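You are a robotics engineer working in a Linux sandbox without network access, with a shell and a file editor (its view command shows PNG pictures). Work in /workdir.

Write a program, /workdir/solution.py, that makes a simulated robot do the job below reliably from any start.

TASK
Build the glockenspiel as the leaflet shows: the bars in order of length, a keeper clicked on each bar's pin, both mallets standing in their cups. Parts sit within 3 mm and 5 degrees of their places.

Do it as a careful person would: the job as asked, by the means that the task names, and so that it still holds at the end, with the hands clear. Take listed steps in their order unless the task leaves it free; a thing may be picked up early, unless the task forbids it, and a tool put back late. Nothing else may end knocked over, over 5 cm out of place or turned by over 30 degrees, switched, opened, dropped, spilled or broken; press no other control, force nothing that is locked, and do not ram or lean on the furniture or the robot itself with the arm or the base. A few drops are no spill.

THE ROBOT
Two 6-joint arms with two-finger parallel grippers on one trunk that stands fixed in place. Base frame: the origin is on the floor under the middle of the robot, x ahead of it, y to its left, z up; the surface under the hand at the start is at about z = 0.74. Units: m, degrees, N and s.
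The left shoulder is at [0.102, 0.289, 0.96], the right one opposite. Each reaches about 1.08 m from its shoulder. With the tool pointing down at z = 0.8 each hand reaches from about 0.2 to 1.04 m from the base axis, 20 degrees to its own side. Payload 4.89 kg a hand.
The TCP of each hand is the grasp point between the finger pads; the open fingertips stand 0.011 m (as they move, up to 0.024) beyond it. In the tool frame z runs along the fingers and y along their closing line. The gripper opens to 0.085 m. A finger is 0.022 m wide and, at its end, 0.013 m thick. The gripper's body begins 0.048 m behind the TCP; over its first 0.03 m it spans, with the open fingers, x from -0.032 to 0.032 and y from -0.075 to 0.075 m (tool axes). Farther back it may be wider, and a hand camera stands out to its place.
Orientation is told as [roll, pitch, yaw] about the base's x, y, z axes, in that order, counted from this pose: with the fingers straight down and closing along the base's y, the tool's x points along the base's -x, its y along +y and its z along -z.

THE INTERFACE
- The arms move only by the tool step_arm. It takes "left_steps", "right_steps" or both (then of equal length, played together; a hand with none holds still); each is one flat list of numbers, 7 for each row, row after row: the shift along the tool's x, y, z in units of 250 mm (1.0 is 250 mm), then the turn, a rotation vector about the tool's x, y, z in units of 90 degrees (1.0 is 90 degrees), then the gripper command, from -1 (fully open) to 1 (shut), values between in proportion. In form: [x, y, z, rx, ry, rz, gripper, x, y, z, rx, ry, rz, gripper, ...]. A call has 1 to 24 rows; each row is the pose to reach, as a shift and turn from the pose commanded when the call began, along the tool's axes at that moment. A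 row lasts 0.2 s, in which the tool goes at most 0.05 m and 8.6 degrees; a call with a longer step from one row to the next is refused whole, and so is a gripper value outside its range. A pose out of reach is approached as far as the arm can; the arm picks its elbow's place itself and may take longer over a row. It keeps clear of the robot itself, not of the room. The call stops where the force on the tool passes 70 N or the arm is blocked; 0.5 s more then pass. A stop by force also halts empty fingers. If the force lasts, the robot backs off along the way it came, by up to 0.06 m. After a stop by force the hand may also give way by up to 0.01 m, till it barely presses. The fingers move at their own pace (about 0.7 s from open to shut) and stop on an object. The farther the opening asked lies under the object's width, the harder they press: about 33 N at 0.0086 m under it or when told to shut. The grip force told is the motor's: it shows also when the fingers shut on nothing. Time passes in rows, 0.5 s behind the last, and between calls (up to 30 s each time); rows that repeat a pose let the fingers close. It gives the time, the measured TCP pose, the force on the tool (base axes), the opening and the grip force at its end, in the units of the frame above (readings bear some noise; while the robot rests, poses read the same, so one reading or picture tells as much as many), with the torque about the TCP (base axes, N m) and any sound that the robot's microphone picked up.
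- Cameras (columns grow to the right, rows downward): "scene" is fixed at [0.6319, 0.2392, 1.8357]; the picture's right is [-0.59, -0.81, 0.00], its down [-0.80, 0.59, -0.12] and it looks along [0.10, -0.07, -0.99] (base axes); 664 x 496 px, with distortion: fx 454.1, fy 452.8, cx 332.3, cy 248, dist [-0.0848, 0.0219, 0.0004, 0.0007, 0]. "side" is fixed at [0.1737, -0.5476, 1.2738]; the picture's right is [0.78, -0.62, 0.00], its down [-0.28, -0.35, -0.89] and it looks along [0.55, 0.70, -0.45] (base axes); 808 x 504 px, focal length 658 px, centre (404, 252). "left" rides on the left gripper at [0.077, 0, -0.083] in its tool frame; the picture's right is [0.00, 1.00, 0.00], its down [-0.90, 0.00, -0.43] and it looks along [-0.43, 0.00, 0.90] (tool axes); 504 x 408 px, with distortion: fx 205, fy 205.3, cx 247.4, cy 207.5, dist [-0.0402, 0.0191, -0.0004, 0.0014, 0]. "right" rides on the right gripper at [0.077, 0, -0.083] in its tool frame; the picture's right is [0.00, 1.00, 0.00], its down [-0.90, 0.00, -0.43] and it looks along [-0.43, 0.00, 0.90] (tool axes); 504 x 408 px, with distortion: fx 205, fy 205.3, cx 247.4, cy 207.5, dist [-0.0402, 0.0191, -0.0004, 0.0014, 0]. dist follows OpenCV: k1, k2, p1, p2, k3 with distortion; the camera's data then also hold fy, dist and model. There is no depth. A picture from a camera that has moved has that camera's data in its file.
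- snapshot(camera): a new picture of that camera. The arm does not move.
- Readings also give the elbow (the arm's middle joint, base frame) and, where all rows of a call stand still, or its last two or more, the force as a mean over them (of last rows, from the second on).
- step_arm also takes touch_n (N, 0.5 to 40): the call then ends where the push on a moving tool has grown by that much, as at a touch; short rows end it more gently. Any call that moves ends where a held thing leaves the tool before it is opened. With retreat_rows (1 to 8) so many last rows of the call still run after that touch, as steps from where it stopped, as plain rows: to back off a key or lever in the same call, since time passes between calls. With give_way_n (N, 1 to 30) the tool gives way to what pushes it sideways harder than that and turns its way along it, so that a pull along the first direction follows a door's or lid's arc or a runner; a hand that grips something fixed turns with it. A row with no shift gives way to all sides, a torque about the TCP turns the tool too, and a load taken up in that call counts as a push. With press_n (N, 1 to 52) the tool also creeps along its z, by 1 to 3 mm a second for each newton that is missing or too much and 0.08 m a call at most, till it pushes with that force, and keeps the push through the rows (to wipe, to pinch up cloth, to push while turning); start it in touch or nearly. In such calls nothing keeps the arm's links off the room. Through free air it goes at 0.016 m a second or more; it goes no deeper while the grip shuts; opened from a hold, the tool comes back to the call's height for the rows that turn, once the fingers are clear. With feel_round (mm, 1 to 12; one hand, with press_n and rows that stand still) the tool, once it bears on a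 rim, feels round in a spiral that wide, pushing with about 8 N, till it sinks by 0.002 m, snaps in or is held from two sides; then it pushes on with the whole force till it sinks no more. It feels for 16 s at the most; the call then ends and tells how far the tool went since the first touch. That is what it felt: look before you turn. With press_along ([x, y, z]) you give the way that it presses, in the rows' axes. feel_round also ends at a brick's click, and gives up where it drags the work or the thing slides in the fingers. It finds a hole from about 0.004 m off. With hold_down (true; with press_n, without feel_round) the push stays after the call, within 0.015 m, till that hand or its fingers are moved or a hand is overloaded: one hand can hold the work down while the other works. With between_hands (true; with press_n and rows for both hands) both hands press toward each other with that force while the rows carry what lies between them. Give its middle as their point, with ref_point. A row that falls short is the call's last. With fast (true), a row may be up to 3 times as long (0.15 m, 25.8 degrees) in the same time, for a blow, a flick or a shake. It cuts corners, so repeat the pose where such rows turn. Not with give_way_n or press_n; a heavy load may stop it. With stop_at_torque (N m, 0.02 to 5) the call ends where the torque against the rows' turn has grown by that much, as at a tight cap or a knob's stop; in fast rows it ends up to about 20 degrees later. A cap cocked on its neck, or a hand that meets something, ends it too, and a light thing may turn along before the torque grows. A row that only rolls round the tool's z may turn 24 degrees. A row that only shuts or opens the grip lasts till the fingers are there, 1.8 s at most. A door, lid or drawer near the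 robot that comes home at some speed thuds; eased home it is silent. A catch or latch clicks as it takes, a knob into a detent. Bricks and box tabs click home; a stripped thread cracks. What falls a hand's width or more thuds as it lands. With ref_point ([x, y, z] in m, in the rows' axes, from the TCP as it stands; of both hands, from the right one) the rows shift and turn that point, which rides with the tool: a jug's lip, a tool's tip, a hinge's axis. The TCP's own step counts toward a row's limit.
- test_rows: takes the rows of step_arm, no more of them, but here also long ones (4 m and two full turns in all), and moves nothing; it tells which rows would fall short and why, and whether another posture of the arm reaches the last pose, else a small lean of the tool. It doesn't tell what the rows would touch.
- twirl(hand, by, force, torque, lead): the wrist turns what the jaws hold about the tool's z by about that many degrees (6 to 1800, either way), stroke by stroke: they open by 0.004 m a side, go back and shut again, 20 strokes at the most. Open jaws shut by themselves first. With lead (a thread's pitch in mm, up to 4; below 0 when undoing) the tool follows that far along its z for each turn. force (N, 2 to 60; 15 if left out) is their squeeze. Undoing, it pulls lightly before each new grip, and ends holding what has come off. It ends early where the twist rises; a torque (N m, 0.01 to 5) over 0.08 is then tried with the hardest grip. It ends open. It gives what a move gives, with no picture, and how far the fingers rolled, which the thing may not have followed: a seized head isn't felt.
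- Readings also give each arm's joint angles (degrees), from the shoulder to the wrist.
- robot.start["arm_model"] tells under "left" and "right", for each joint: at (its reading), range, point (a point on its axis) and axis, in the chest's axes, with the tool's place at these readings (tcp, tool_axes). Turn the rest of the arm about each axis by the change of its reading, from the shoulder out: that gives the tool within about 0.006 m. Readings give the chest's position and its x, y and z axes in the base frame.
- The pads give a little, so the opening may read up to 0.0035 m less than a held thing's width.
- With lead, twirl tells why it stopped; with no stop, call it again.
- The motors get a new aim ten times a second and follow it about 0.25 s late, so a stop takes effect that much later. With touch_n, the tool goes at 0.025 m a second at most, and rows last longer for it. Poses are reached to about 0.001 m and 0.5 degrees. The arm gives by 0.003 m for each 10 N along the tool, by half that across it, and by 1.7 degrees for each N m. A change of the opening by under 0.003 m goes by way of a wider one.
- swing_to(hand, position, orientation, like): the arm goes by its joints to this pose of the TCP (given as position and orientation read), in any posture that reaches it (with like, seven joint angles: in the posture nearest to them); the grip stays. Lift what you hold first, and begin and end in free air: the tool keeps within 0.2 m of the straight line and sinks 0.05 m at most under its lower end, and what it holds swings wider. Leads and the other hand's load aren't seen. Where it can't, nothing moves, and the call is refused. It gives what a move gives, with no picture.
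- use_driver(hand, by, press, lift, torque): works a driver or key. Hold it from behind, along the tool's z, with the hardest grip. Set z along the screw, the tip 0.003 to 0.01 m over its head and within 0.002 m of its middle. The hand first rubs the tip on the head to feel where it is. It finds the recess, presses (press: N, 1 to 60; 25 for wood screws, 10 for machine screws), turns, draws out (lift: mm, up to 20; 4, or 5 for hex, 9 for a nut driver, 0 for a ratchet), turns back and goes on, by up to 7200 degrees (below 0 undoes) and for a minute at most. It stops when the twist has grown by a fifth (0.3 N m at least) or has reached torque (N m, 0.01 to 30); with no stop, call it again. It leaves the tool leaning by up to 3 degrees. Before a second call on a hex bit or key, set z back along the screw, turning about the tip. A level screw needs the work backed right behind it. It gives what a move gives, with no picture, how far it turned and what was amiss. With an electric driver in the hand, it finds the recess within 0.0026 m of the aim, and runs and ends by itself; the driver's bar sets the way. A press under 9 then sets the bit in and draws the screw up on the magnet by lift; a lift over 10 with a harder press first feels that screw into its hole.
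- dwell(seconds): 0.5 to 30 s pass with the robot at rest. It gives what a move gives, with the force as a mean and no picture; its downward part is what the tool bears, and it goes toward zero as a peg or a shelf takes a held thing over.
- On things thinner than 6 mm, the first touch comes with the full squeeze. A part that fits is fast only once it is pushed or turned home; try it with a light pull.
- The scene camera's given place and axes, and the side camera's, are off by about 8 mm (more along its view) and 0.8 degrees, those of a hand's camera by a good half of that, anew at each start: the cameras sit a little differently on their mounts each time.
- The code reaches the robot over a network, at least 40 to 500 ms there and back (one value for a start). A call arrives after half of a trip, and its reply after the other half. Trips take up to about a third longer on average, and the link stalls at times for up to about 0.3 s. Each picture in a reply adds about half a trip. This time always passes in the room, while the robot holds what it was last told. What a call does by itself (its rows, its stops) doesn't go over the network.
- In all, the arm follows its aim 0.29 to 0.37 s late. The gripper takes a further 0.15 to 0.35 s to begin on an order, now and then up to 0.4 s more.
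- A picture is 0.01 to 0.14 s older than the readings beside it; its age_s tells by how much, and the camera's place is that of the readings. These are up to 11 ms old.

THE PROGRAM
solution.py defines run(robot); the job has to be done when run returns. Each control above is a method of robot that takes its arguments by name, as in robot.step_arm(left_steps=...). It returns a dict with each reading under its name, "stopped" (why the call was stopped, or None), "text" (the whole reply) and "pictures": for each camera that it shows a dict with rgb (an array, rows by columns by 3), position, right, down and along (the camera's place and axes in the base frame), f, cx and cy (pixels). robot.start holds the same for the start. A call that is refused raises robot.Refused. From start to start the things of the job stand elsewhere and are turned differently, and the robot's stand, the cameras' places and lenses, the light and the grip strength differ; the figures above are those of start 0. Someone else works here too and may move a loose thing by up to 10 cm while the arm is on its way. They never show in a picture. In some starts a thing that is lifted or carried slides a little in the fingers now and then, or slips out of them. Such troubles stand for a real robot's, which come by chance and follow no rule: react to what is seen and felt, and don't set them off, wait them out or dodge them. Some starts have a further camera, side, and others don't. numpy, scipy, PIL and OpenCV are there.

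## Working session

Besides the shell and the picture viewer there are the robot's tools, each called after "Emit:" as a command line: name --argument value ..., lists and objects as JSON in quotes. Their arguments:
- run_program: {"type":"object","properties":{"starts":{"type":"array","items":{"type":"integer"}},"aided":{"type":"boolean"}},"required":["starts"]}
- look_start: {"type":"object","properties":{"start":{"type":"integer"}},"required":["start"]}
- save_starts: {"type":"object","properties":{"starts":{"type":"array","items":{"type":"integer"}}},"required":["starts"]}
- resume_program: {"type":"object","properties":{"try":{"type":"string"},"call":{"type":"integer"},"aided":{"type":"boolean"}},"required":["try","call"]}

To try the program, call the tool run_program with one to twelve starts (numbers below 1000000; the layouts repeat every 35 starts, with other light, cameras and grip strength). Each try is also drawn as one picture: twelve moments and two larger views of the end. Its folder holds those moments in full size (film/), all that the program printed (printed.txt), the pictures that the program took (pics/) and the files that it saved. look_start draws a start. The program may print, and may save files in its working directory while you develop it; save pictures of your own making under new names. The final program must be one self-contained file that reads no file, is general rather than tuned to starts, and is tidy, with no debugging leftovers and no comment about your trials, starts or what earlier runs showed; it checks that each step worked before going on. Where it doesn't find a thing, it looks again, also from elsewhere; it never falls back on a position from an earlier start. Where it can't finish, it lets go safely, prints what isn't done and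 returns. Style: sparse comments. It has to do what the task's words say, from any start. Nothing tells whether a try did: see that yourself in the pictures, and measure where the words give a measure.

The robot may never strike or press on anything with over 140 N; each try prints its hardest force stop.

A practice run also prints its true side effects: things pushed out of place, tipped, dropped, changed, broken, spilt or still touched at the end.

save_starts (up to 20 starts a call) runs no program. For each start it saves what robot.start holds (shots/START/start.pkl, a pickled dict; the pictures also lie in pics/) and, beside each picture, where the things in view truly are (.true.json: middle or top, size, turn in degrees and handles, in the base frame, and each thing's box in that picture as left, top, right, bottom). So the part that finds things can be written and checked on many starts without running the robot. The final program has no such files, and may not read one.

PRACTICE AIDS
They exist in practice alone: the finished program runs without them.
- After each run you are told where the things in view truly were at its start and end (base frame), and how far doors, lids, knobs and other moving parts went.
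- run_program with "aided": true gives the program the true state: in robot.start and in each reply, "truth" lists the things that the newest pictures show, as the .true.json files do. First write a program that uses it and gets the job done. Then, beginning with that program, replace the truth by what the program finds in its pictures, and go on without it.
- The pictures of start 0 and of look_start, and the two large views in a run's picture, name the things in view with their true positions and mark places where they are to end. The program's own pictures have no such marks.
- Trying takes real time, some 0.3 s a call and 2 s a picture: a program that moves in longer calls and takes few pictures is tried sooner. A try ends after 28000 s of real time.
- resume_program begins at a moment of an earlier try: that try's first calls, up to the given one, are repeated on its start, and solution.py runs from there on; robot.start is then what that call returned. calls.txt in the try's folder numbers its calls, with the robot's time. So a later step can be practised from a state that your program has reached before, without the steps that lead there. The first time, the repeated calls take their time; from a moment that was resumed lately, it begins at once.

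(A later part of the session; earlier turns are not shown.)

```bash
cd /workdir && cat src/f_find.py src/g_hand.py
```

```text
# ---------------------------------------------------------------- finding things

def shown(shape, pose, view):
    """The share of a shape's outline that lies in the picture."""
    return view.shows(view.project(pose(shape.outline(pose.inv()(view.pose.p))[:, :3]))).mean()


def calibrate(views, landmarks):
    """Sets the views' mount so that parts lying on the mat look right in all of them; False if that fails."""
    shapes, poses, pairs = [], [], []
    for part, rough in landmarks:
        starts = [(v, part.pattern.climb([rough] * 4, [v], LYING, 8)[0][1])
                  for v in views if shown(part.shape, rough, v) > 0.6]
        options = [[(v, Fit(part.shape, turned(pose, turn), [v], freedom(8, 8, 12, 1, 1, 4))) for v, pose in starts]
                   for turn in part.turns]
        fits = [(v, f) for v, f in max(options, key=lambda o: sum(f.share for _, f in o)) if f.share > 0.65]
        if fits:
            pairs += [(len(poses), Match(v, part.shape, f.pose, 1.5)) for v, f in fits]
            shapes.append(part.shape)
            poses.append(flat(*fits[0][1].pose.p[:2], part.height, fits[0][1].pose.yaw))
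    if not pairs:
        return False
    mount, spread = views[0].mount, np.r_[freedom(10, 10, 10, 1, 1, 1), np.tile(LYING, len(poses))]

    def errors(x):
        camera, moved = mount.nudged(x), [pose.nudged(step) for pose, step in zip(poses, x[6:].reshape(-1, 6))]
        return np.concatenate([m.errors(moved[k], camera) for k, m in pairs])

    for scale, reach in ((8, 0), (2, 0), (0.7, 0), (1.5, 5), (0.8, 3), (0.4, 2), (0.3, 1.5)):
        if reach:
            pairs = [(k, Match(v, shapes[k], pose, reach)) for k, pose in enumerate(poses) for v in views
                     if shown(shapes[k], pose, v) > 0.3]
        weights = np.concatenate([m.weight for _, m in pairs])
        x, doubt = robust_solve(errors, weights, spread, scale)
        misfit = np.median(np.abs(errors(x))[weights > 0.3])
        mount, poses = mount.nudged(x), [pose.nudged(step) for pose, step in zip(poses, x[6:].reshape(-1, 6))]
        for view in views:
            view.mount = mount
    calibrate.info = (len(pairs), misfit, doubt[:6], list(zip(shapes, poses)))
    return misfit < 0.4 and doubt[:3].max() < 0.7 * MM


def best_views(shape, pose, views, count=3):
    worth = [shown(shape, pose, v) / dist(v.pose.p, pose.p) ** 2 for v in views]
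    return [views[i] for i in np.argsort(worth)[::-1][:count] if worth[i] > 0]


def contrast(spots, view):
    """The brightness of keeper-sized spots against that round them."""
    w = unit(view.pose.p - spots.mean(0))
    u, t = unit(np.cross(w, [0.6, 0.8, 0.01])), np.linspace(0, 2 * np.pi, 12, endpoint=False)[:, None]
    circle = u * np.cos(t) + np.cross(w, u) * np.sin(t)
    inner, outer = (view.colours(view.project(spots[:, None] + r * MM * circle)).max(-1) + 2 for r in (5, 11))
    return inner.mean(1) / outer.mean(1)


def hole_doubt(middle, axis, views, hiding):
    """How much a dark hole, or none, in the end that shows speaks against the closed end being toward `axis`."""
    u, t = unit(np.cross(axis, [0.6, 0.8, 0.01])), np.linspace(0, 2 * np.pi, 10, endpoint=False)[:, None]
    circle, total = u * np.cos(t) + np.cross(axis, u) * np.sin(t), 0.0
    for view in views:
        facing = axis @ unit(view.pose.p - middle)
        end = middle + np.sign(facing) * 5.5 * MM * axis
        if abs(facing) > 0.5 and not any(box.hides(view.pose.p, end[None])[0] for box in hiding):
            hole, face = (view.colours(view.project(end + r * MM * circle)).mean(1) + 3 for r in (1.2, 4.2))
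            wrong = np.sign(facing) * (0.88 - hole.mean() / np.median(face))
            total += np.clip(2 * wrong, 0, 0.2) * min(1.0, (abs(facing) - 0.5) / 0.25)
    return total / len(views)


def lettering(bar, pose, views, hiding):
    """The share of the letter's place that stands out from the bar's colour; nan if no picture shows it."""
    x = 15 - bar.length / MM / 2
    steps = np.linspace(-5.5, 5.5, 9)
    points, shares = pose(np.vstack([grid(x + steps, steps, 0), grid(x + steps, [-9.5, 9.5], 0)]) * MM), []
    for view in views:
        pixels = view.project(points)
        if (unit(view.pose.p - points[40]) @ pose.R[:, 2] > 0.3 and view.shows(pixels).all()
                and not any(box.hides(view.pose.p, points).any() for box in hiding)):
            colours = view.colours(pixels)
            ground = np.median(colours[81:], axis=0)
            shares.append((np.abs(colours[:81] - ground).max(1) > 0.16 * ground.max() + 8).mean())
    return np.median(shares) if shares else np.nan


TABLE = Box([0.45, -0.6, 0], [1.15, 0.75, TABLE_Z - 0.02], scale=1)


class Room:
    """What is known to stand on the table."""

    def __init__(self):
        self.mat, self.basket, self.leaflet, self.frame = make_mat(), make_basket(), make_leaflet(), make_frame()
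        self.rails = [make_rail("red"), make_rail("green")]
        self.bars = [make_bar(i) for i in range(8)]
        self.mallets = [make_mallet(), make_mallet()]
        self.keepers, self.racks = [], []

    def things(self):
        return [self.mat, self.basket, self.leaflet, self.frame, *self.rails, *self.bars, *self.mallets, *self.keepers]

    def boxes(self, *without):
        return [box for thing in self.things() if thing not in without for box in thing.boxes()] + self.racks

    def solids(self, *without):
        """All but the mat and the table; whatever stands to the right of the mat counts as a low block."""
        beside = Box([-250, -900, -12], [400, -425, 45], self.mat.pose or flat(0, 0, 0))
        return Solids(self.boxes(self.mat, *without) + [beside])

    def ground(self):
        return Solids(self.mat.boxes() + [Box([0.45, -1, 0.5], [1.5, 1, TABLE_Z], scale=1)])

    def near(self, point, radius, *without):
        """The boxes that come within `radius` of a point."""
        boxes = self.boxes(*without)
        return [box for box in boxes if box.distance(point) < radius]

    def surface(self, point):
        """The point of the highest thing under a place."""
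        top = np.r_[point[:2], MAT_Z + 0.052]
        depths = [box.entry(top, -UP[None])[0] for box in self.boxes(self.leaflet)]
        return top - UP * np.clip(min(depths), 0, top[2] - TABLE_Z)

    def note_racks(self):
        bars = [bar.pose for bar in self.bars if bar.pose and abs(bar.pose.p[2] - bar.height) < 2 * MM]
        for pose in bars:
            reach = 57 if any(dist(pose([0, 0.057, 0]), other.p) < 0.01 for other in bars) else 21
            self.racks += [Box([s * 31, -21, -15], [s * 49, reach, -6], pose) for s in (1, -1)]
        for mallet in self.mallets:
            if mallet.pose and abs(mallet.pose.p[2] - mallet.height) < 2 * MM:
                self.racks += [Box([x - 5, -8, -15], [x + 5, 8, 2], mallet.pose) for x in (75, 162)]

    def hiding(self, part, *without):
        return self.near(part.pose.p, 0.25, part, self.mat, *without)

    def refit(self, part, views, spread=LYING, hiding=(), reaches=(6, 3, 2, 1.5)):
        """Corrects a part's pose; False if the pictures show that it is not there."""
        fit = Fit(part.edges(), part.pose, views, spread, reaches, self.hiding(part) + list(hiding))
        if fit.share > 0.5:
            part.pose = fit.pose
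        part.fit = fit
        return fit.share > 0.5 or fit.count < 10

    def choose(self, part, options, views, loose=False):
        """Takes the rough pose that the edges and colours bear out best; False if there is none."""
        shape, turns, spread = (part.rough, [0], LOOSE) if loose else (part.shape, part.turns, LYING)
        best = (0.8 if part is self.basket else 0.95 if loose else 1.1, None)
        for score, rough in options:
            if score < 0.3 or best[0] > 1.6:
                continue
            good = best_views(shape, rough, views, 4)
            for turn, reaches in itertools.product(turns, [(3, 2, 1.5), (8, 5, 3, 2, 1.5)]):
                fit = Fit(shape, turned(rough, turn), good, spread, reaches)
                value = fit.share + part.pattern.score(fit.pose, good)
                if value > best[0] and fit.share > 0.35:
                    best = (value, fit.pose)
        part.pose, part.value = best[1], best[0]
        return part.pose is not None

    def locate(self, part, views, region=TABLE, loose=False):
        """Searches the pictures for a part, lying as it came or (loose) anyhow."""
        alike = [t for t in self.things() if t.pose and t is not part and t.colour == part.colour]
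        taken = [box for thing in [*alike, self.basket, self.leaflet] for box in thing.boxes()]
        options = part.pattern.search(views, region, None if loose else part.height, taken)
        options = [o for o in options if all(not same(o[1], t.pose, 0.012, 180) for t in alike if t.name == part.name)]
        return self.choose(part, options, views, loose)

    def settle(self, part, views):
        """Finds from close pictures just how a loose part lies; False if it is not there."""
        hiding, start = self.hiding(part), part.pose
        rolls = (0, 20, -20, 45, -45, 90) if part in self.bars else (0, 30, -30) if part in self.rails else (0,)
        fits = [Fit(part.rough, part.rolled(start, roll), views, LOOSE, hiding=hiding) for roll in rolls]
        fit = max(fits, key=lambda f: f.closeness + 0.3 * part.pattern.score(f.pose, views) * (part in self.rails))
        part.fit = fit
        if fit.share < 0.45:
            return False
        part.pose = fit.pose
        if part in self.mallets or (part in self.bars and part.pose.tilt > 90):
            part.pose = part.rolled(part.pose, -part.roll() if part in self.mallets else 180)
        if part.pose.tilt < 30:
            fits = [Fit(part.shape, turned(part.pose, turn), views, LOOSE / 3, (3, 2, 1.5), hiding) for turn in part.turns]
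            part.pose = max(fits, key=lambda f: f.closeness).pose
        if part in self.bars:
            options = [part.rolled(turned(part.pose, turn), roll) for turn in (0, 180) for roll in (0, 180)]
            marks = [lettering(part, pose, views, hiding) for pose in options]
            part.marks = marks
            part.pose = options[np.nanargmax(marks)] if np.nanmax([*marks, 0]) > 0.08 else options[1]
        if part not in self.mallets and abs(part.pose.R[2, 0]) < 0.02 and abs(wrap(part.roll(), 90)) < 5:
            level = about(UP, part.pose.yaw) @ about(AHEAD, 90 * round(part.roll() / 90))
            part.pose = Pose(part.pose(part.middle), level) @ Pose(-part.middle)
            under = Solids(part.boxes()).lowest(Pose())
            for floor in (TABLE_Z, MAT_Z, MAT_Z + 9 * MM):
                part.pose = part.pose.raised((floor - under) * (abs(floor - under) < 1.8 * MM))
        return True

    def locate_furniture(self, views):
        """The mat lies under the kit, the basket to its left and the leaflet behind it."""
        kit = np.vstack([box.corners() for part in [self.frame, *self.bars] for box in part.boxes()])
        guess = flat(*(kit.min(0) + kit.max(0))[:2] / 2, MAT_Z)
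        if self.choose(self.mat, self.mat.pattern.around(views, guess, 0.06, 0.12, 6), views):
            for thing, x, y, dx, dy, turn in ((self.basket, 0.05, 0.55, 0.08, 0.06, 8),
                                              (self.leaflet, 0.25, 0, 0.06, 0.25, 14)):
                guess = (self.mat.pose @ flat(x, y, 0)).at_height(TABLE_Z)
                self.choose(thing, thing.pattern.around(views, guess, dx, dy, turn), views)
        return self.mat.pose is not None

    def dark_spots(self, view):
        """Where a picture shows black patches of a keeper's size."""
        bright = cv2.GaussianBlur((view.rgb / view.grey).max(2), (0, 0), 0.7)
        pixels, areas = [], []
        for level in (0.14, 0.19, 0.25, 0.32, 0.41, 0.52, 0.65):
            _, labels, stats, middles = cv2.connectedComponentsWithStats(np.uint8(bright < level))
            for k, (x, y, w, h, area) in enumerate(stats):
                if k and 14 < area < 2500 and area > 0.45 * w * h and max(w, h) < 2.8 * min(w, h) and min(x, y) > 5:
                    window = np.s_[y - 5:y + h + 5, x - 5:x + w + 5]
                    away = cv2.distanceTransform(np.uint8(labels[window] != k), cv2.DIST_L2, 3)
                    around = np.median(bright[window][(away > 2.5) & (away < 5)])
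                    if np.median(bright[window][away == 0]) < 0.58 * around and 0.45 < level / around < 0.8:
                        pixels.append(middles[k])
                        areas.append(area)
        if not pixels:
            return []
        pixels, eye = np.array(pixels), view.pose.p
        rays = view.rays(pixels)
        depth = (TABLE_Z - eye[2]) / np.minimum(rays[:, 2], -1e-3)
        ruled_out = ~view.shows(pixels) | (rays[:, 2] > -0.45)
        for thing in self.things():
            for box in [] if thing in self.keepers else thing.boxes():
                entry = box.entry(eye, rays)
                depth = np.minimum(depth, entry)
                if thing in (self.basket, self.leaflet, *self.mallets):
                    ruled_out |= np.isfinite(entry)
        depth += 6 * MM / np.minimum(rays[:, 2], -0.1)
        du, dv = (view.rays(pixels + step) - rays for step in np.eye(2))
        size = areas * np.linalg.norm(np.cross(du, dv), axis=1) * (depth / MM) ** 2
        spots = eye + rays * depth[:, None]
        local = self.mat.pose.inv()(spots)
        inside = (np.abs(local[:, 1]) < 0.42) & (local[:, 0] ** 2 < 0.4 ** 2) & (spots[:, 0] > self.mat.pose.p[0] - 0.21)
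        return list(spots[inside & ~ruled_out & (size > 90) & (size < 420)])

    def blackness(self, spot, views):
        """For each picture with a free sight of a spot: its brightness against that round it."""
        boxes, result = self.near(spot, 0.15, *self.keepers), []
        t = np.linspace(0, 2 * np.pi, 12, endpoint=False)[:, None]
        for view in views:
            w = unit(view.pose.p - spot)
            u = unit(np.cross(w, [0.6, 0.8, 0.01]))
            circle = u * np.cos(t) + np.cross(w, u) * np.sin(t)
            pixels = view.project(spot + np.vstack([4 * MM * circle, 12 * MM * circle]))
            if view.shows(pixels[:12]).all() and w[2] > 0.5 and not any(b.hides(view.pose.p, spot[None])[0] for b in boxes):
                bright = (view.colours(pixels) / view.grey).max(1)
                result.append(np.median(bright[:12]) / np.median(bright[12:]))
        return np.array(result)

    def spot_keepers(self, views, anywhere=False):
        """Forgets loose keepers that these pictures show to be gone, and adds new ones."""
        def plausible(spot, otherwise):
            dark = self.blackness(spot, views) < 0.66
            return dark.mean() >= 0.5 if len(dark) else otherwise
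        self.keepers = [k for k in self.keepers if k.fitted or plausible(k.pose.p, True)]
        found = [(dist(spot, view.pose.p) / unit(view.pose.p - spot)[2] ** 2, spot, unit(view.pose.p - spot))
                 for view in views for spot in self.dark_spots(view)]
        shady = self.boxes(self.mat, self.basket, self.leaflet, *self.keepers)
        for _, spot, way in sorted(found, key=lambda f: f[0]):
            known = any(dist(k.pose.p, spot) < 0.03 and dist(np.cross(k.pose.p - spot, way)) < 9 * MM for k in self.keepers)
            shade = not anywhere and any(box.covers(spot, 4 * MM) for box in shady)
            if not known and not shade and plausible(spot, False):
                self.keepers.append(Keeper(0, Pose(spot)))

    def examine(self, keeper, views):
        """Finds from close pictures where and how a keeper lies; False if it is not there."""
        steps = np.arange(-4, 5) * 2 * MM
        spots = keeper.pose.p + np.array(list(itertools.product(steps, steps, 1.5 * steps)))
        spots = spots[spots[:, 2] > TABLE_Z + 3 * MM]
        shade = sum(np.log(contrast(spots, view)) for view in views) / len(views)
        middle = spots[(shade + 10 * np.linalg.norm(spots - keeper.pose.p, axis=1)).argmin()]
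        hiding, options = self.near(middle, 0.1, keeper), []
        for tilt, yaw in [(0, 0), (180, 0), *itertools.product((45, 90, 135), range(0, 360, 45))]:
            trial = Keeper(tilt, None)
            fit = Fit(trial.shape, flat(*middle, yaw), views, freedom(3, 3, 3, rz=20 * (tilt % 180 > 0)), (4, 2.5, 1.5), hiding)
            doubt = hole_doubt(fit.pose.p, fit.pose.R @ trial.axis, views, hiding)
            options.append((fit.closeness - doubt - 0.08 * (tilt % 90 > 0), tilt, fit))
        keeper.options = sorted(options, key=lambda o: -o[0])
        _, tilt, fit = keeper.options[0]
        if fit.share < 0.5 or shade.min() > -0.35:
            return False
        keeper.rest(tilt, fit.pose)
        for floor in (TABLE_Z, MAT_Z):
            if abs(fit.pose.p[2] - floor - keeper.height) < 2.5 * MM:
                keeper.pose = fit.pose.at_height(floor + keeper.height)
        return True


# ---------------------------------------------------------------- a hand with its camera

class Hand(Arm):
    """An arm that keeps clear of what the room holds, and knows what it carries."""

    def __init__(self, robot, name, room):
        self.load, self.hold, self.held_width, self.plan = None, None, 0.0, None
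        super().__init__(robot, name)
        self.room, self.other = room, None
        self.mount, self.grey = Pose(), (150, 150, 150)
        self.home = Pose([0.43, 0.5 * self.side, 1.03], tool_axes())

    def look(self):
        picture = self.robot.snapshot(camera=self.name)["pictures"][self.name]
        return View(picture, self.mount, self.grey, self.pose, finger_boxes(self.width))

    def calibrate(self, views, landmarks):
        """Finds how the camera sits, and how far the told tool position is from the camera's world."""
        good = calibrate(views, landmarks)
        self.mount = views[0].mount
        A = np.vstack([np.c_[np.eye(3), view.tool.R] for view in views] + [0.3 * np.eye(3, 6)[2:]])
        b = np.concatenate([view.given.p - view.tool.p for view in views] + [[0]])
        shift = np.linalg.lstsq(A, b, rcond=None)[0][:3]
        self.bias, self.pose, self.aim = self.bias + shift, self.pose.shifted(shift), self.aim.shifted(shift)
        for view in views:
            view.tool = view.tool.shifted(shift)
            view.adjust(self.mount, self.grey)
        return good

    def body(self):
        load = self.load.boxes(self.hold) if self.load else []
        return Solids(hand_boxes(min(self.width, self.opening) if not load else self.width, self.opening) + load)

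    def route(self, goal):
        """Stops on a clear way to a pose. A load stays low, so that a fall does little harm."""
        body, things, step = self.body(), self.room.solids(), 8 * MM
        floor, margin = (MAT_Z + 0.016, 0.011) if self.load else (MAT_Z + 0.066, 0.02)
        for end in (self.aim, goal):
            margin = np.clip(0.9 * max(body.gap(end.raised(h), things) for h in (0, 0.03, 0.06)), 3 * MM, margin)
        best = (np.inf, None)
        for back in (0, 0.07, 0.16):
            vias = [end.shifted(-back * AHEAD) for end in (self.aim, goal) if back]
            if best[0] < max(self.aim.p[2], goal.p[2], 0.85) + 0.05 or not all(self.reaches(via, 4) for via in vias):
                continue
            rows = [self.aim, *self.path([*vias, goal], 0.075, 20, ease=False)]
            own = np.array([row.p[2] for row in rows])
            z = np.ceil((own + floor - [body.lowest(row) for row in rows]) / step) * step
            for i, row in enumerate(rows):
                while body.gap(row.at_height(z[i]), things) < margin:
                    z[i] += step
            i = np.arange(len(z))
            z = (z - 3 * step * np.maximum(np.abs(i[:, None] - i) - 1, 0)).max(1)
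            z = np.maximum(z, own * (not self.load or i % i[-1] == 0))
            z = np.minimum(np.maximum.accumulate(z), np.maximum.accumulate(z[::-1])[::-1])
            rows = [row.at_height(height) for row, height in zip(rows, z)]
            bends = np.abs(np.diff([row.p for row in rows], 2, axis=0)).max(1, initial=0) > 0.7 * MM
            stops = [*itertools.compress(rows, [z[0] > own[0], *bends, z[-1] > own[-1]]), goal]
            cost = z.max() + 0.3 * back
            if (cost < best[0] and all(body.gap(row, things) > 0.8 * margin for row in rows[1:-1])
                    and all(self.reaches(stop, 4) for stop in stops)):
                best = (cost, stops)
        if not best[1]:
            raise Trouble(f"there is no clear way for the {self.name} hand")
        return best[1]

    def travel(self, goal):
        self.other.park()
        near = dist(goal.p[:2], self.aim.p[:2]) < 5 * MM and goal.turn_to(self.aim) < 4
        if not self.move(*([goal] if near else self.route(goal)), speed=0.13 if self.load else 0.22):
            raise Trouble(f"the {self.name} hand was stopped on its way")

    def park(self):
        if dist(self.aim.p, self.home.p) > 0.02:
            self.move(*self.route(self.home), speed=0.22)

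    def viewpoint(self, target, distance, yaw, pitch):
        """A pose, near the one asked for, from which the camera has a free sight of the target if it can."""
        body, things, spare = self.body(), self.room.solids(), None
        outward = np.cross(unit((target - self.kin.points[0]) * [1, 1, 0]), UP)
        walls = [box for box in self.room.near(target, distance) if box.distance(target) > 4 * MM]
        ways = itertools.product((0, 20, -20, 45, -45, 80, -80), (0, 12, 24, 36), (0, 20, -20), (1, 1.25, 1.6))
        for turn, lean, raised, farther in sorted(ways, key=lambda w: abs(w[0]) + 1.5 * w[1] + abs(w[2]) + 90 * w[3]):
            R = about(outward, lean) @ tool_axes(yaw + turn, pitch + raised)
            eye = target - R @ unit([-0.3, 0, 0.95]) * distance * farther
            pose, hidden = Pose(eye - R @ [0.077, 0, -0.083], R), any(box.hides(eye, target[None])[0] for box in walls)
            if (unit(eye - target)[2] > 0.6 and not (hidden and spare) and body.gap(pose, things) > 0.012
                    and body.lowest(pose) > MAT_Z + 0.016
                    and self.reaches(pose) and self.reaches(pose.at_height(max(0.86, pose.p[2])))):
                if not hidden:
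                    return pose
                spare = pose
        return spare

    def watch(self, target, distance, *angles):
        """Pictures of a place, from each (yaw, pitch) that can be had."""
        poses = [self.viewpoint(np.array(target), distance, yaw, pitch) for yaw, pitch in angles]
        poses, views = [pose for pose in poses if pose], []
        while poses:
            poses.sort(key=self.aim.turn_to)
            self.travel(poses.pop(0))
            views.append(self.look())
        return views

    def steady(self, goal, within=0.7 * MM):
        """Goes to a pose close by, and again if the tool comes to rest beside it."""
        for _ in range(3):
            if not self.move(goal, speed=0.025, touch_n=5) or dist(self.pose.p[:2], goal.p[:2]) < within:
                break
            self.aim = self.aim.shifted(0.3 * (self.pose.p - self.aim.p))

    def lower(self, goal, force=5.0, speed=0.012):
        """Goes down till it is there or touches; gives the height that is left."""
        self.move(goal, speed=speed, touch_n=force)
        return self.pose.p[2] - goal.p[2]

    def feel(self, force, radius):
        """Feels for a hole straight below and pushes in."""
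        self.play([self.aim] * 2, press_n=force, feel_round=radius, press_along=list(map(float, -self.aim.R[2])))

    def take(self, part, grip):
        """Shuts the fingers, which centre the part between them."""
        self.grip(0.0)
        if abs(self.width - grip.width) > grip.tolerance:
            part.astray = True
            self.release(grip.opening)
            raise Trouble(f"the fingers missed the {part.name}")
        off = self.pose.inv() @ part.pose @ grip.tool
        self.hold = Pose(off.p * [1, 0, 1], rot(rotvec(off.R) * [0, 1, 0])) @ grip.tool.inv()
        self.load, self.held_width, part.pose = part, self.width, None

    def note(self, reply):
        super().note(reply)
        if self.load and ("left the tool" in (self.stopped or "") or self.width < self.held_width - 5 * MM):
            part, self.load = self.load, None
            part.pose, part.astray, self.aim = self.pose @ self.hold, True, self.pose
            self.opening = self.held_width + 6 * MM
            raise Trouble(f"the {part.name} slipped out")

    def release(self, opening):
        if self.load:
            self.load.pose, self.load = self.pose @ self.hold, None
        self.grip(opening)
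        self.move(withdrawn(self.aim, 0.025), speed=0.08)
```

```bash
cd /workdir && cat src/h_plan.py
```

```text
# ---------------------------------------------------------------- choosing grips

class Grip:
    """The tool's pose in a part's frame, with a point of the part `depth` behind the fingertips."""

    def __init__(self, cost, point, R, width, opening, depth, slide=0.0, tolerance=3.2, rolls=((0, 0),)):
        self.cost, self.width, self.opening, self.tolerance = cost, width * MM, opening * MM, tolerance * MM
        self.tool = Pose(np.array(point) * MM - R @ [slide * MM, 0, fingertip(self.width) - depth * MM], R)
        self.rolls = rolls  # cost and roll of each way to lay the part down again

    def corners(self):
        return self.tool([[x * 11 * MM, 0, fingertip(self.width)] for x in (1, -1)])


def depth_for(R, reach, slide=0.0):
    """The depth at which the lowest corner of the fingertips is `reach` under the point."""
    return (reach - 11 * abs(R[2, 0]) - slide * R[2, 0]) / -R[2, 2]


def rail_grips():
    for yaw, pitch, along, opening in itertools.product((0, 180), (10, 0, -15, 25), (45, 20, 0, -25, 70), (26, 21)):
        R = tool_axes(yaw, pitch)
        cost = abs(pitch - 10) / 3 + abs(along - 45) / 4 + (26 - opening)
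        yield Grip(cost, [along * np.sign(R[0, 0]), 0, 8], R, 16, opening, depth_for(R, 5.8))


def bar_grips():
    ways = itertools.product((0, 180), (0, -12, -22, 12), (0, -15, 15, -30, 30), (36, 31), (7.3, 4.8))
    for yaw, pitch, along, opening, reach in ways:
        R = tool_axes(yaw, pitch)
        cost = yaw / 40 + abs(pitch) / 3 + abs(along) / 4 + (36 - opening) + (7.3 - reach)
        yield Grip(cost, [along, 0, 0], R, 26, opening, depth_for(R, reach))


def mallet_grips():
    for pitch, along, opening, reach in itertools.product((45, 52, 38, 60), (45, 50), (26, 19), (12.5, 4.8)):
        R = tool_axes(0, pitch)
        cost = abs(pitch - 47) / 3 + (along - 45) + (26 - opening) + (12.5 - reach)
        yield Grip(cost, [along + (12.5 - reach) / 2, 0, 0], R, 12, opening, depth_for(R, reach))


def loose_grips(part):
    """Grips for a stick that lies anyhow, good enough to lay it on the mat."""
    bar, rail = part.name.endswith("bar"), part.name.endswith("rail")
    for face in (0, 90, 180, -90):
        lean = wrap(-part.roll() - face)
        width, height = part.section[::-1] if face % 180 else part.section
        if abs(lean) > 58:
            continue
        for skew in {0, round(np.clip(lean, -12, 12) / 4) * 4, round(np.clip(lean, -24, 24) / 4) * 4}:
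            c, s, held = np.cos(np.radians(skew)), abs(np.sin(np.radians(skew))), min(height, 12)
            side = about(AHEAD, face + skew)
            point = part.middle / MM + about(AHEAD, face) @ UP * (height - held) / 2
            tip = np.sign(face) * 25 if bar and face % 180 else 0
            rolls = [(35 * (face == 180) + 35 * (rail and face != 0), tip - face - skew)]
            for yaw, pitch, along, spare in itertools.product((0, 180), (0, 15, -15, 30), (0, 16.5, -16.5, 33, -33), (10, 5)):
                R = tool_axes(yaw, pitch)
                tilt = angle(part.pose.R @ side @ R[:, 2], -UP)
                cost = tilt / 3 + abs(skew) / 3 + abs(along) / 5 + (10 - spare) + 4 * (face % 180 > 0)
                yield Grip(cost, point + along * AHEAD, side @ R, width, width * c + held * s + spare,
                           depth_for(R, (held * c + width * s) / 2 - 1.3), tolerance=3.2 + skew ** 2 / 150, rolls=rolls)


def pin_grips(rail):
    """Grips by a pin, to set a rail up that lies on its side."""
    side = np.sign(rail.roll())
    for x, pitch in itertools.product(PINS[rail.colour][3:-3], (12, 0)):
        R = about(AHEAD, -90 * side) @ tool_axes(90 * side, -pitch)
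        rolls = [(abs(end - 55) / 4, side * (90 - pitch - end)) for end in (55, 61, 48)]
        yield Grip(abs(x) / 4 + (12 - pitch) / 4, [x, 0, 25.5], R, 4, 12, depth_for(tool_axes(0, pitch), 5.5), rolls=rolls)


def flip_grips(bar):
    """Slanting grips for a bar that lies on its face."""
    for yaw, pitch, spare in itertools.product((0, 180), (45, 38, 52, -32), (10, 5)):
        R = tool_axes(yaw, pitch)
        along = np.sign(R[0, 2]) * (45 - bar.length / MM / 2)
        yield Grip(abs(abs(pitch) - 45) / 4 + (10 - spare), [along, 0, -6], about(AHEAD, 180) @ R, 26, 26 + spare,
                   depth_for(R, 4.8), rolls=None)


def flip_way(bar, grip):
    """The bar's far end stands on the mat, just past upright, and the bar pivots down between the pads."""
    pinch = max(grip.corners(), key=lambda corner: corner[2]) * [1, 0, 0] + bar.middle
    lever = bar.length / 2 - np.sign(grip.tool.R[0, 2]) * pinch[0]
    pitch, way = np.degrees(np.arcsin(-grip.tool.R[2, 0])), []
    for k in np.linspace(1, 0, 7):
        R = about(LEFT, 15 + k * (90 - abs(pitch))) @ tool_axes(180 * (pitch > 0))
        point = about(LEFT, -75 * k) @ AHEAD * lever - AHEAD * (bar.length / 2 + 0.02 * k)
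        pose = Pose(point - R @ grip.tool.inv()(pinch), R)
        way.append(pose.raised(max(0.0, 3 * MM - Solids(hand_boxes(grip.width)).lowest(pose))))
    return way


def stick_ways(part, grip):
    """Ways to lay a stick on the mat, as costs and tool poses."""
    if grip.rolls is None:
        yield 0, flip_way(part, grip)
    for cost, roll in grip.rolls or ():
        pose = Pose(R=about(AHEAD, roll)) @ Pose(-part.middle)
        tool = pose.raised(-Solids(part.bulk).lowest(pose)) @ grip.tool
        fall = max(0.0, 1.25 * MM - Solids(hand_boxes(grip.width + 0.012)[1::4]).lowest(tool))
        if fall < 8 * MM:
            yield cost + fall / MM, [tool.raised(fall)]


def keeper_grips(keeper):
    upright = keeper.tilt % 180 == 0
    ways = itertools.product(range(0, 360, 15), (0, 10, -10, 20, -20, 30, -30, 45), (0, 4, -4, 7, -7), (24, 19))
    for yaw, pitch, slide, opening in ways:
        R = tool_axes(yaw, pitch)
        depth = depth_for(R, keeper.height / MM - 2.2, slide)
        askew = 0 if upright else abs(wrap(yaw, 90))
        if depth > (-0.5 if upright else 0.8) and askew <= 30 and (opening > 19 or not askew):
            cost = abs(pitch) / 6 + abs(slide) / 1.5 + 2 * max(0, 2.5 - depth) + askew / 2 + (24 - opening)
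            yield Grip(cost + abs(wrap(keeper.pose.yaw + yaw)) / 90, [0, 0, 0], R, 13, opening, depth, slide)


def keeper_ways(keeper, grip):
    """Ways to set a keeper down, the cheaper the fewer moves it takes from there."""
    for pitch in (0, 20, -20, 35, -38, 45, 54, 61):
        turn = tool_axes(0, pitch) @ grip.tool.R.T
        tilt, under = angle(turn @ keeper.axis, UP), -(keeper.points @ turn[2]).min()
        fall = max(0.5 * MM, 1.6 * MM - (grip.corners() @ turn[2]).min() - under)
        moves = max(0, tilt - 12) / 50 if tilt < 30 else 1.3 if 60 < tilt < 122 else 2.4
        if fall < 6 * MM:
            yield 25 * moves + 1.5 * fall / MM + abs(pitch) / 20, [Pose(UP * (under + fall), turn) @ grip.tool]


class Plan:
    def __init__(self, hand, grip, site, way, spread):
        self.hand, self.grip, self.site, self.way, self.opening = hand, grip, site, way, grip.width + spread


class Planner:
    """Finds the cheapest hand, grip and goal that keep the hand clear and within reach."""

    def __init__(self, room, hands):
        self.room, self.hands = room, hands

    def penalty(self, hand, body, pose, things):
        if body.gap(pose, self.room.ground()) < 0.9 * MM:
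            return np.inf
        gap = np.inf
        for height in (0, 0.012, 0.03, 0.06):
            gap = min(gap, body.gap(withdrawn(pose, min(height, 0.03)).raised(max(0.0, height - 0.03)), things))
            if gap < 0.2 * MM:
                return np.inf
        q = hand.kin.solve(pose, 14)
        if q is None or not hand.reaches(pose.at_height(max(0.86, pose.p[2] + 0.04))):
            return np.inf
        return 1.5 * max(0.0, 4 - gap / MM) ** 2 + max(0.0, 30 - q[2]) / 4

    def plan(self, part, grips, sites, ways=None, spread=6 * MM, limit=200.0, ignore=None):
        """Sites come with their costs; `ways` gives the costs and tool poses there for a grip."""
        things = self.room.solids(part, ignore)
        holders = [hand for hand in self.hands if hand.load is part]
        busy = max(self.hands, key=lambda hand: dist(hand.aim.p, hand.home.p))
        sites, best, known = sorted(sites, key=lambda s: s[0]), (limit, None), {}

        def penalty(hand, pose, width, opening):
            key = (hand.name, opening, *pose.p.round(4), *pose.R.round(2).ravel())
            if key not in known:
                known[key] = self.penalty(hand, Solids(hand_boxes(width, opening)), pose, things)
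            return known[key]

        for grip in sorted(grips, key=lambda grip: grip.cost) if sites else ():
            for hand in holders or self.hands:
                cost = grip.cost + 4 * (hand is not busy)
                if not holders and cost + sites[0][0] < best[0]:
                    cost += penalty(hand, part.pose @ grip.tool, grip.width, grip.opening)
                if cost + sites[0][0] >= best[0]:
                    continue
                for (effort, way), (extra, site) in itertools.product(ways(part, grip) if ways else [(0, [grip.tool])], sites):
                    total = cost + effort + extra
                    for pose in way:
                        if total < best[0]:
                            total += penalty(hand, site @ pose, grip.width, grip.width + spread) / len(way)
                    if total < best[0]:
                        best = (total, Plan(hand, grip, site, [site @ pose for pose in way], spread))
        self.cost = best[0]
        return best[1]

    def free_sites(self, part, near):
        """Clear places on the mat, close to a point and to where both hands reach."""
        room, half = self.room, getattr(part, "length", 0.0) / 2
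        spots = grid(np.arange(-144, 145, 18), np.arange(-330, 331, 30), 0) * MM
        yaws = np.array([0, 45, -45, 90, -90, 135, -135, 180])
        ways = np.c_[np.cos(np.radians(yaws)), np.sin(np.radians(yaws)), 0 * yaws]
        lines = spots[:, None, None] + ways[:, None] * np.linspace(-half, half, 11 if half else 1)[:, None]
        points = room.mat.pose(lines)
        clear = np.min([box.distance(points) for box in room.boxes(part, room.mat)], axis=(0, 3))
        clear = np.minimum(clear, ([0.19, 0.39] - np.abs(lines[..., :2])).min((2, 3)))
        spots = room.mat.pose(spots)
        far = 25 * np.linalg.norm(spots[:, :2] - [0.8, 0.12], axis=1) + 8 * np.linalg.norm(spots[:, :2] - near[:2], axis=1)
        cost, chosen = far[:, None] + 150 * np.maximum(0.055 - clear, 0) + np.abs(yaws) / 60, []
        for i, k in zip(*np.unravel_index(np.argsort(cost, axis=None), cost.shape)):
            if clear[i, k] > 0.019 and sum(k == m for _, m in chosen) < 4 and all(
                    k != m or dist(spots[i], spots[j]) > 0.05 for j, m in chosen):
                chosen.append((i, k))
        return [(cost[i, k], flat(*spots[i], yaws[k] + room.mat.pose.yaw)) for i, k in chosen]

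    def shove(self, part):
        """A hand and the two ends of a push, with shut fingers, that moves a stick along its length."""
        things, body, load = self.room.solids(part), Solids(hand_boxes(0.0)), Solids(part.boxes())
        middle, best = part.pose(part.middle), (np.inf, None)
        for hand, sign, yaw, length in itertools.product(self.hands, (1, -1), (90, -90), (0.11, 0.075, 0.04)):
            way = sign * unit(part.pose.R[:, 0] * [1, 1, 0])
            end = middle - sign * part.pose.R[:, 0] * part.length / 2
            start = Pose(end - 0.018 * way + UP * (fingertip(0.0) - 1.3 * MM), tool_axes(bearing(way) + yaw))
            stop = start.shifted(way * (length + 5 * MM))
            gaps = [load.gap(Pose(way * length * k), things) for k in (0, 0.25, 0.5, 0.75, 1)]
            if min(gaps) > min(gaps[0], 0) - MM and self.room.mat.boxes()[0].covers(middle + way * length, -0.02):
                cost = sum(self.penalty(hand, body, pose, things) for pose in (start, stop)) - 400 * length
                best = min(best, (cost, (hand, start, stop)), key=lambda b: b[0])
        return best[1]
```

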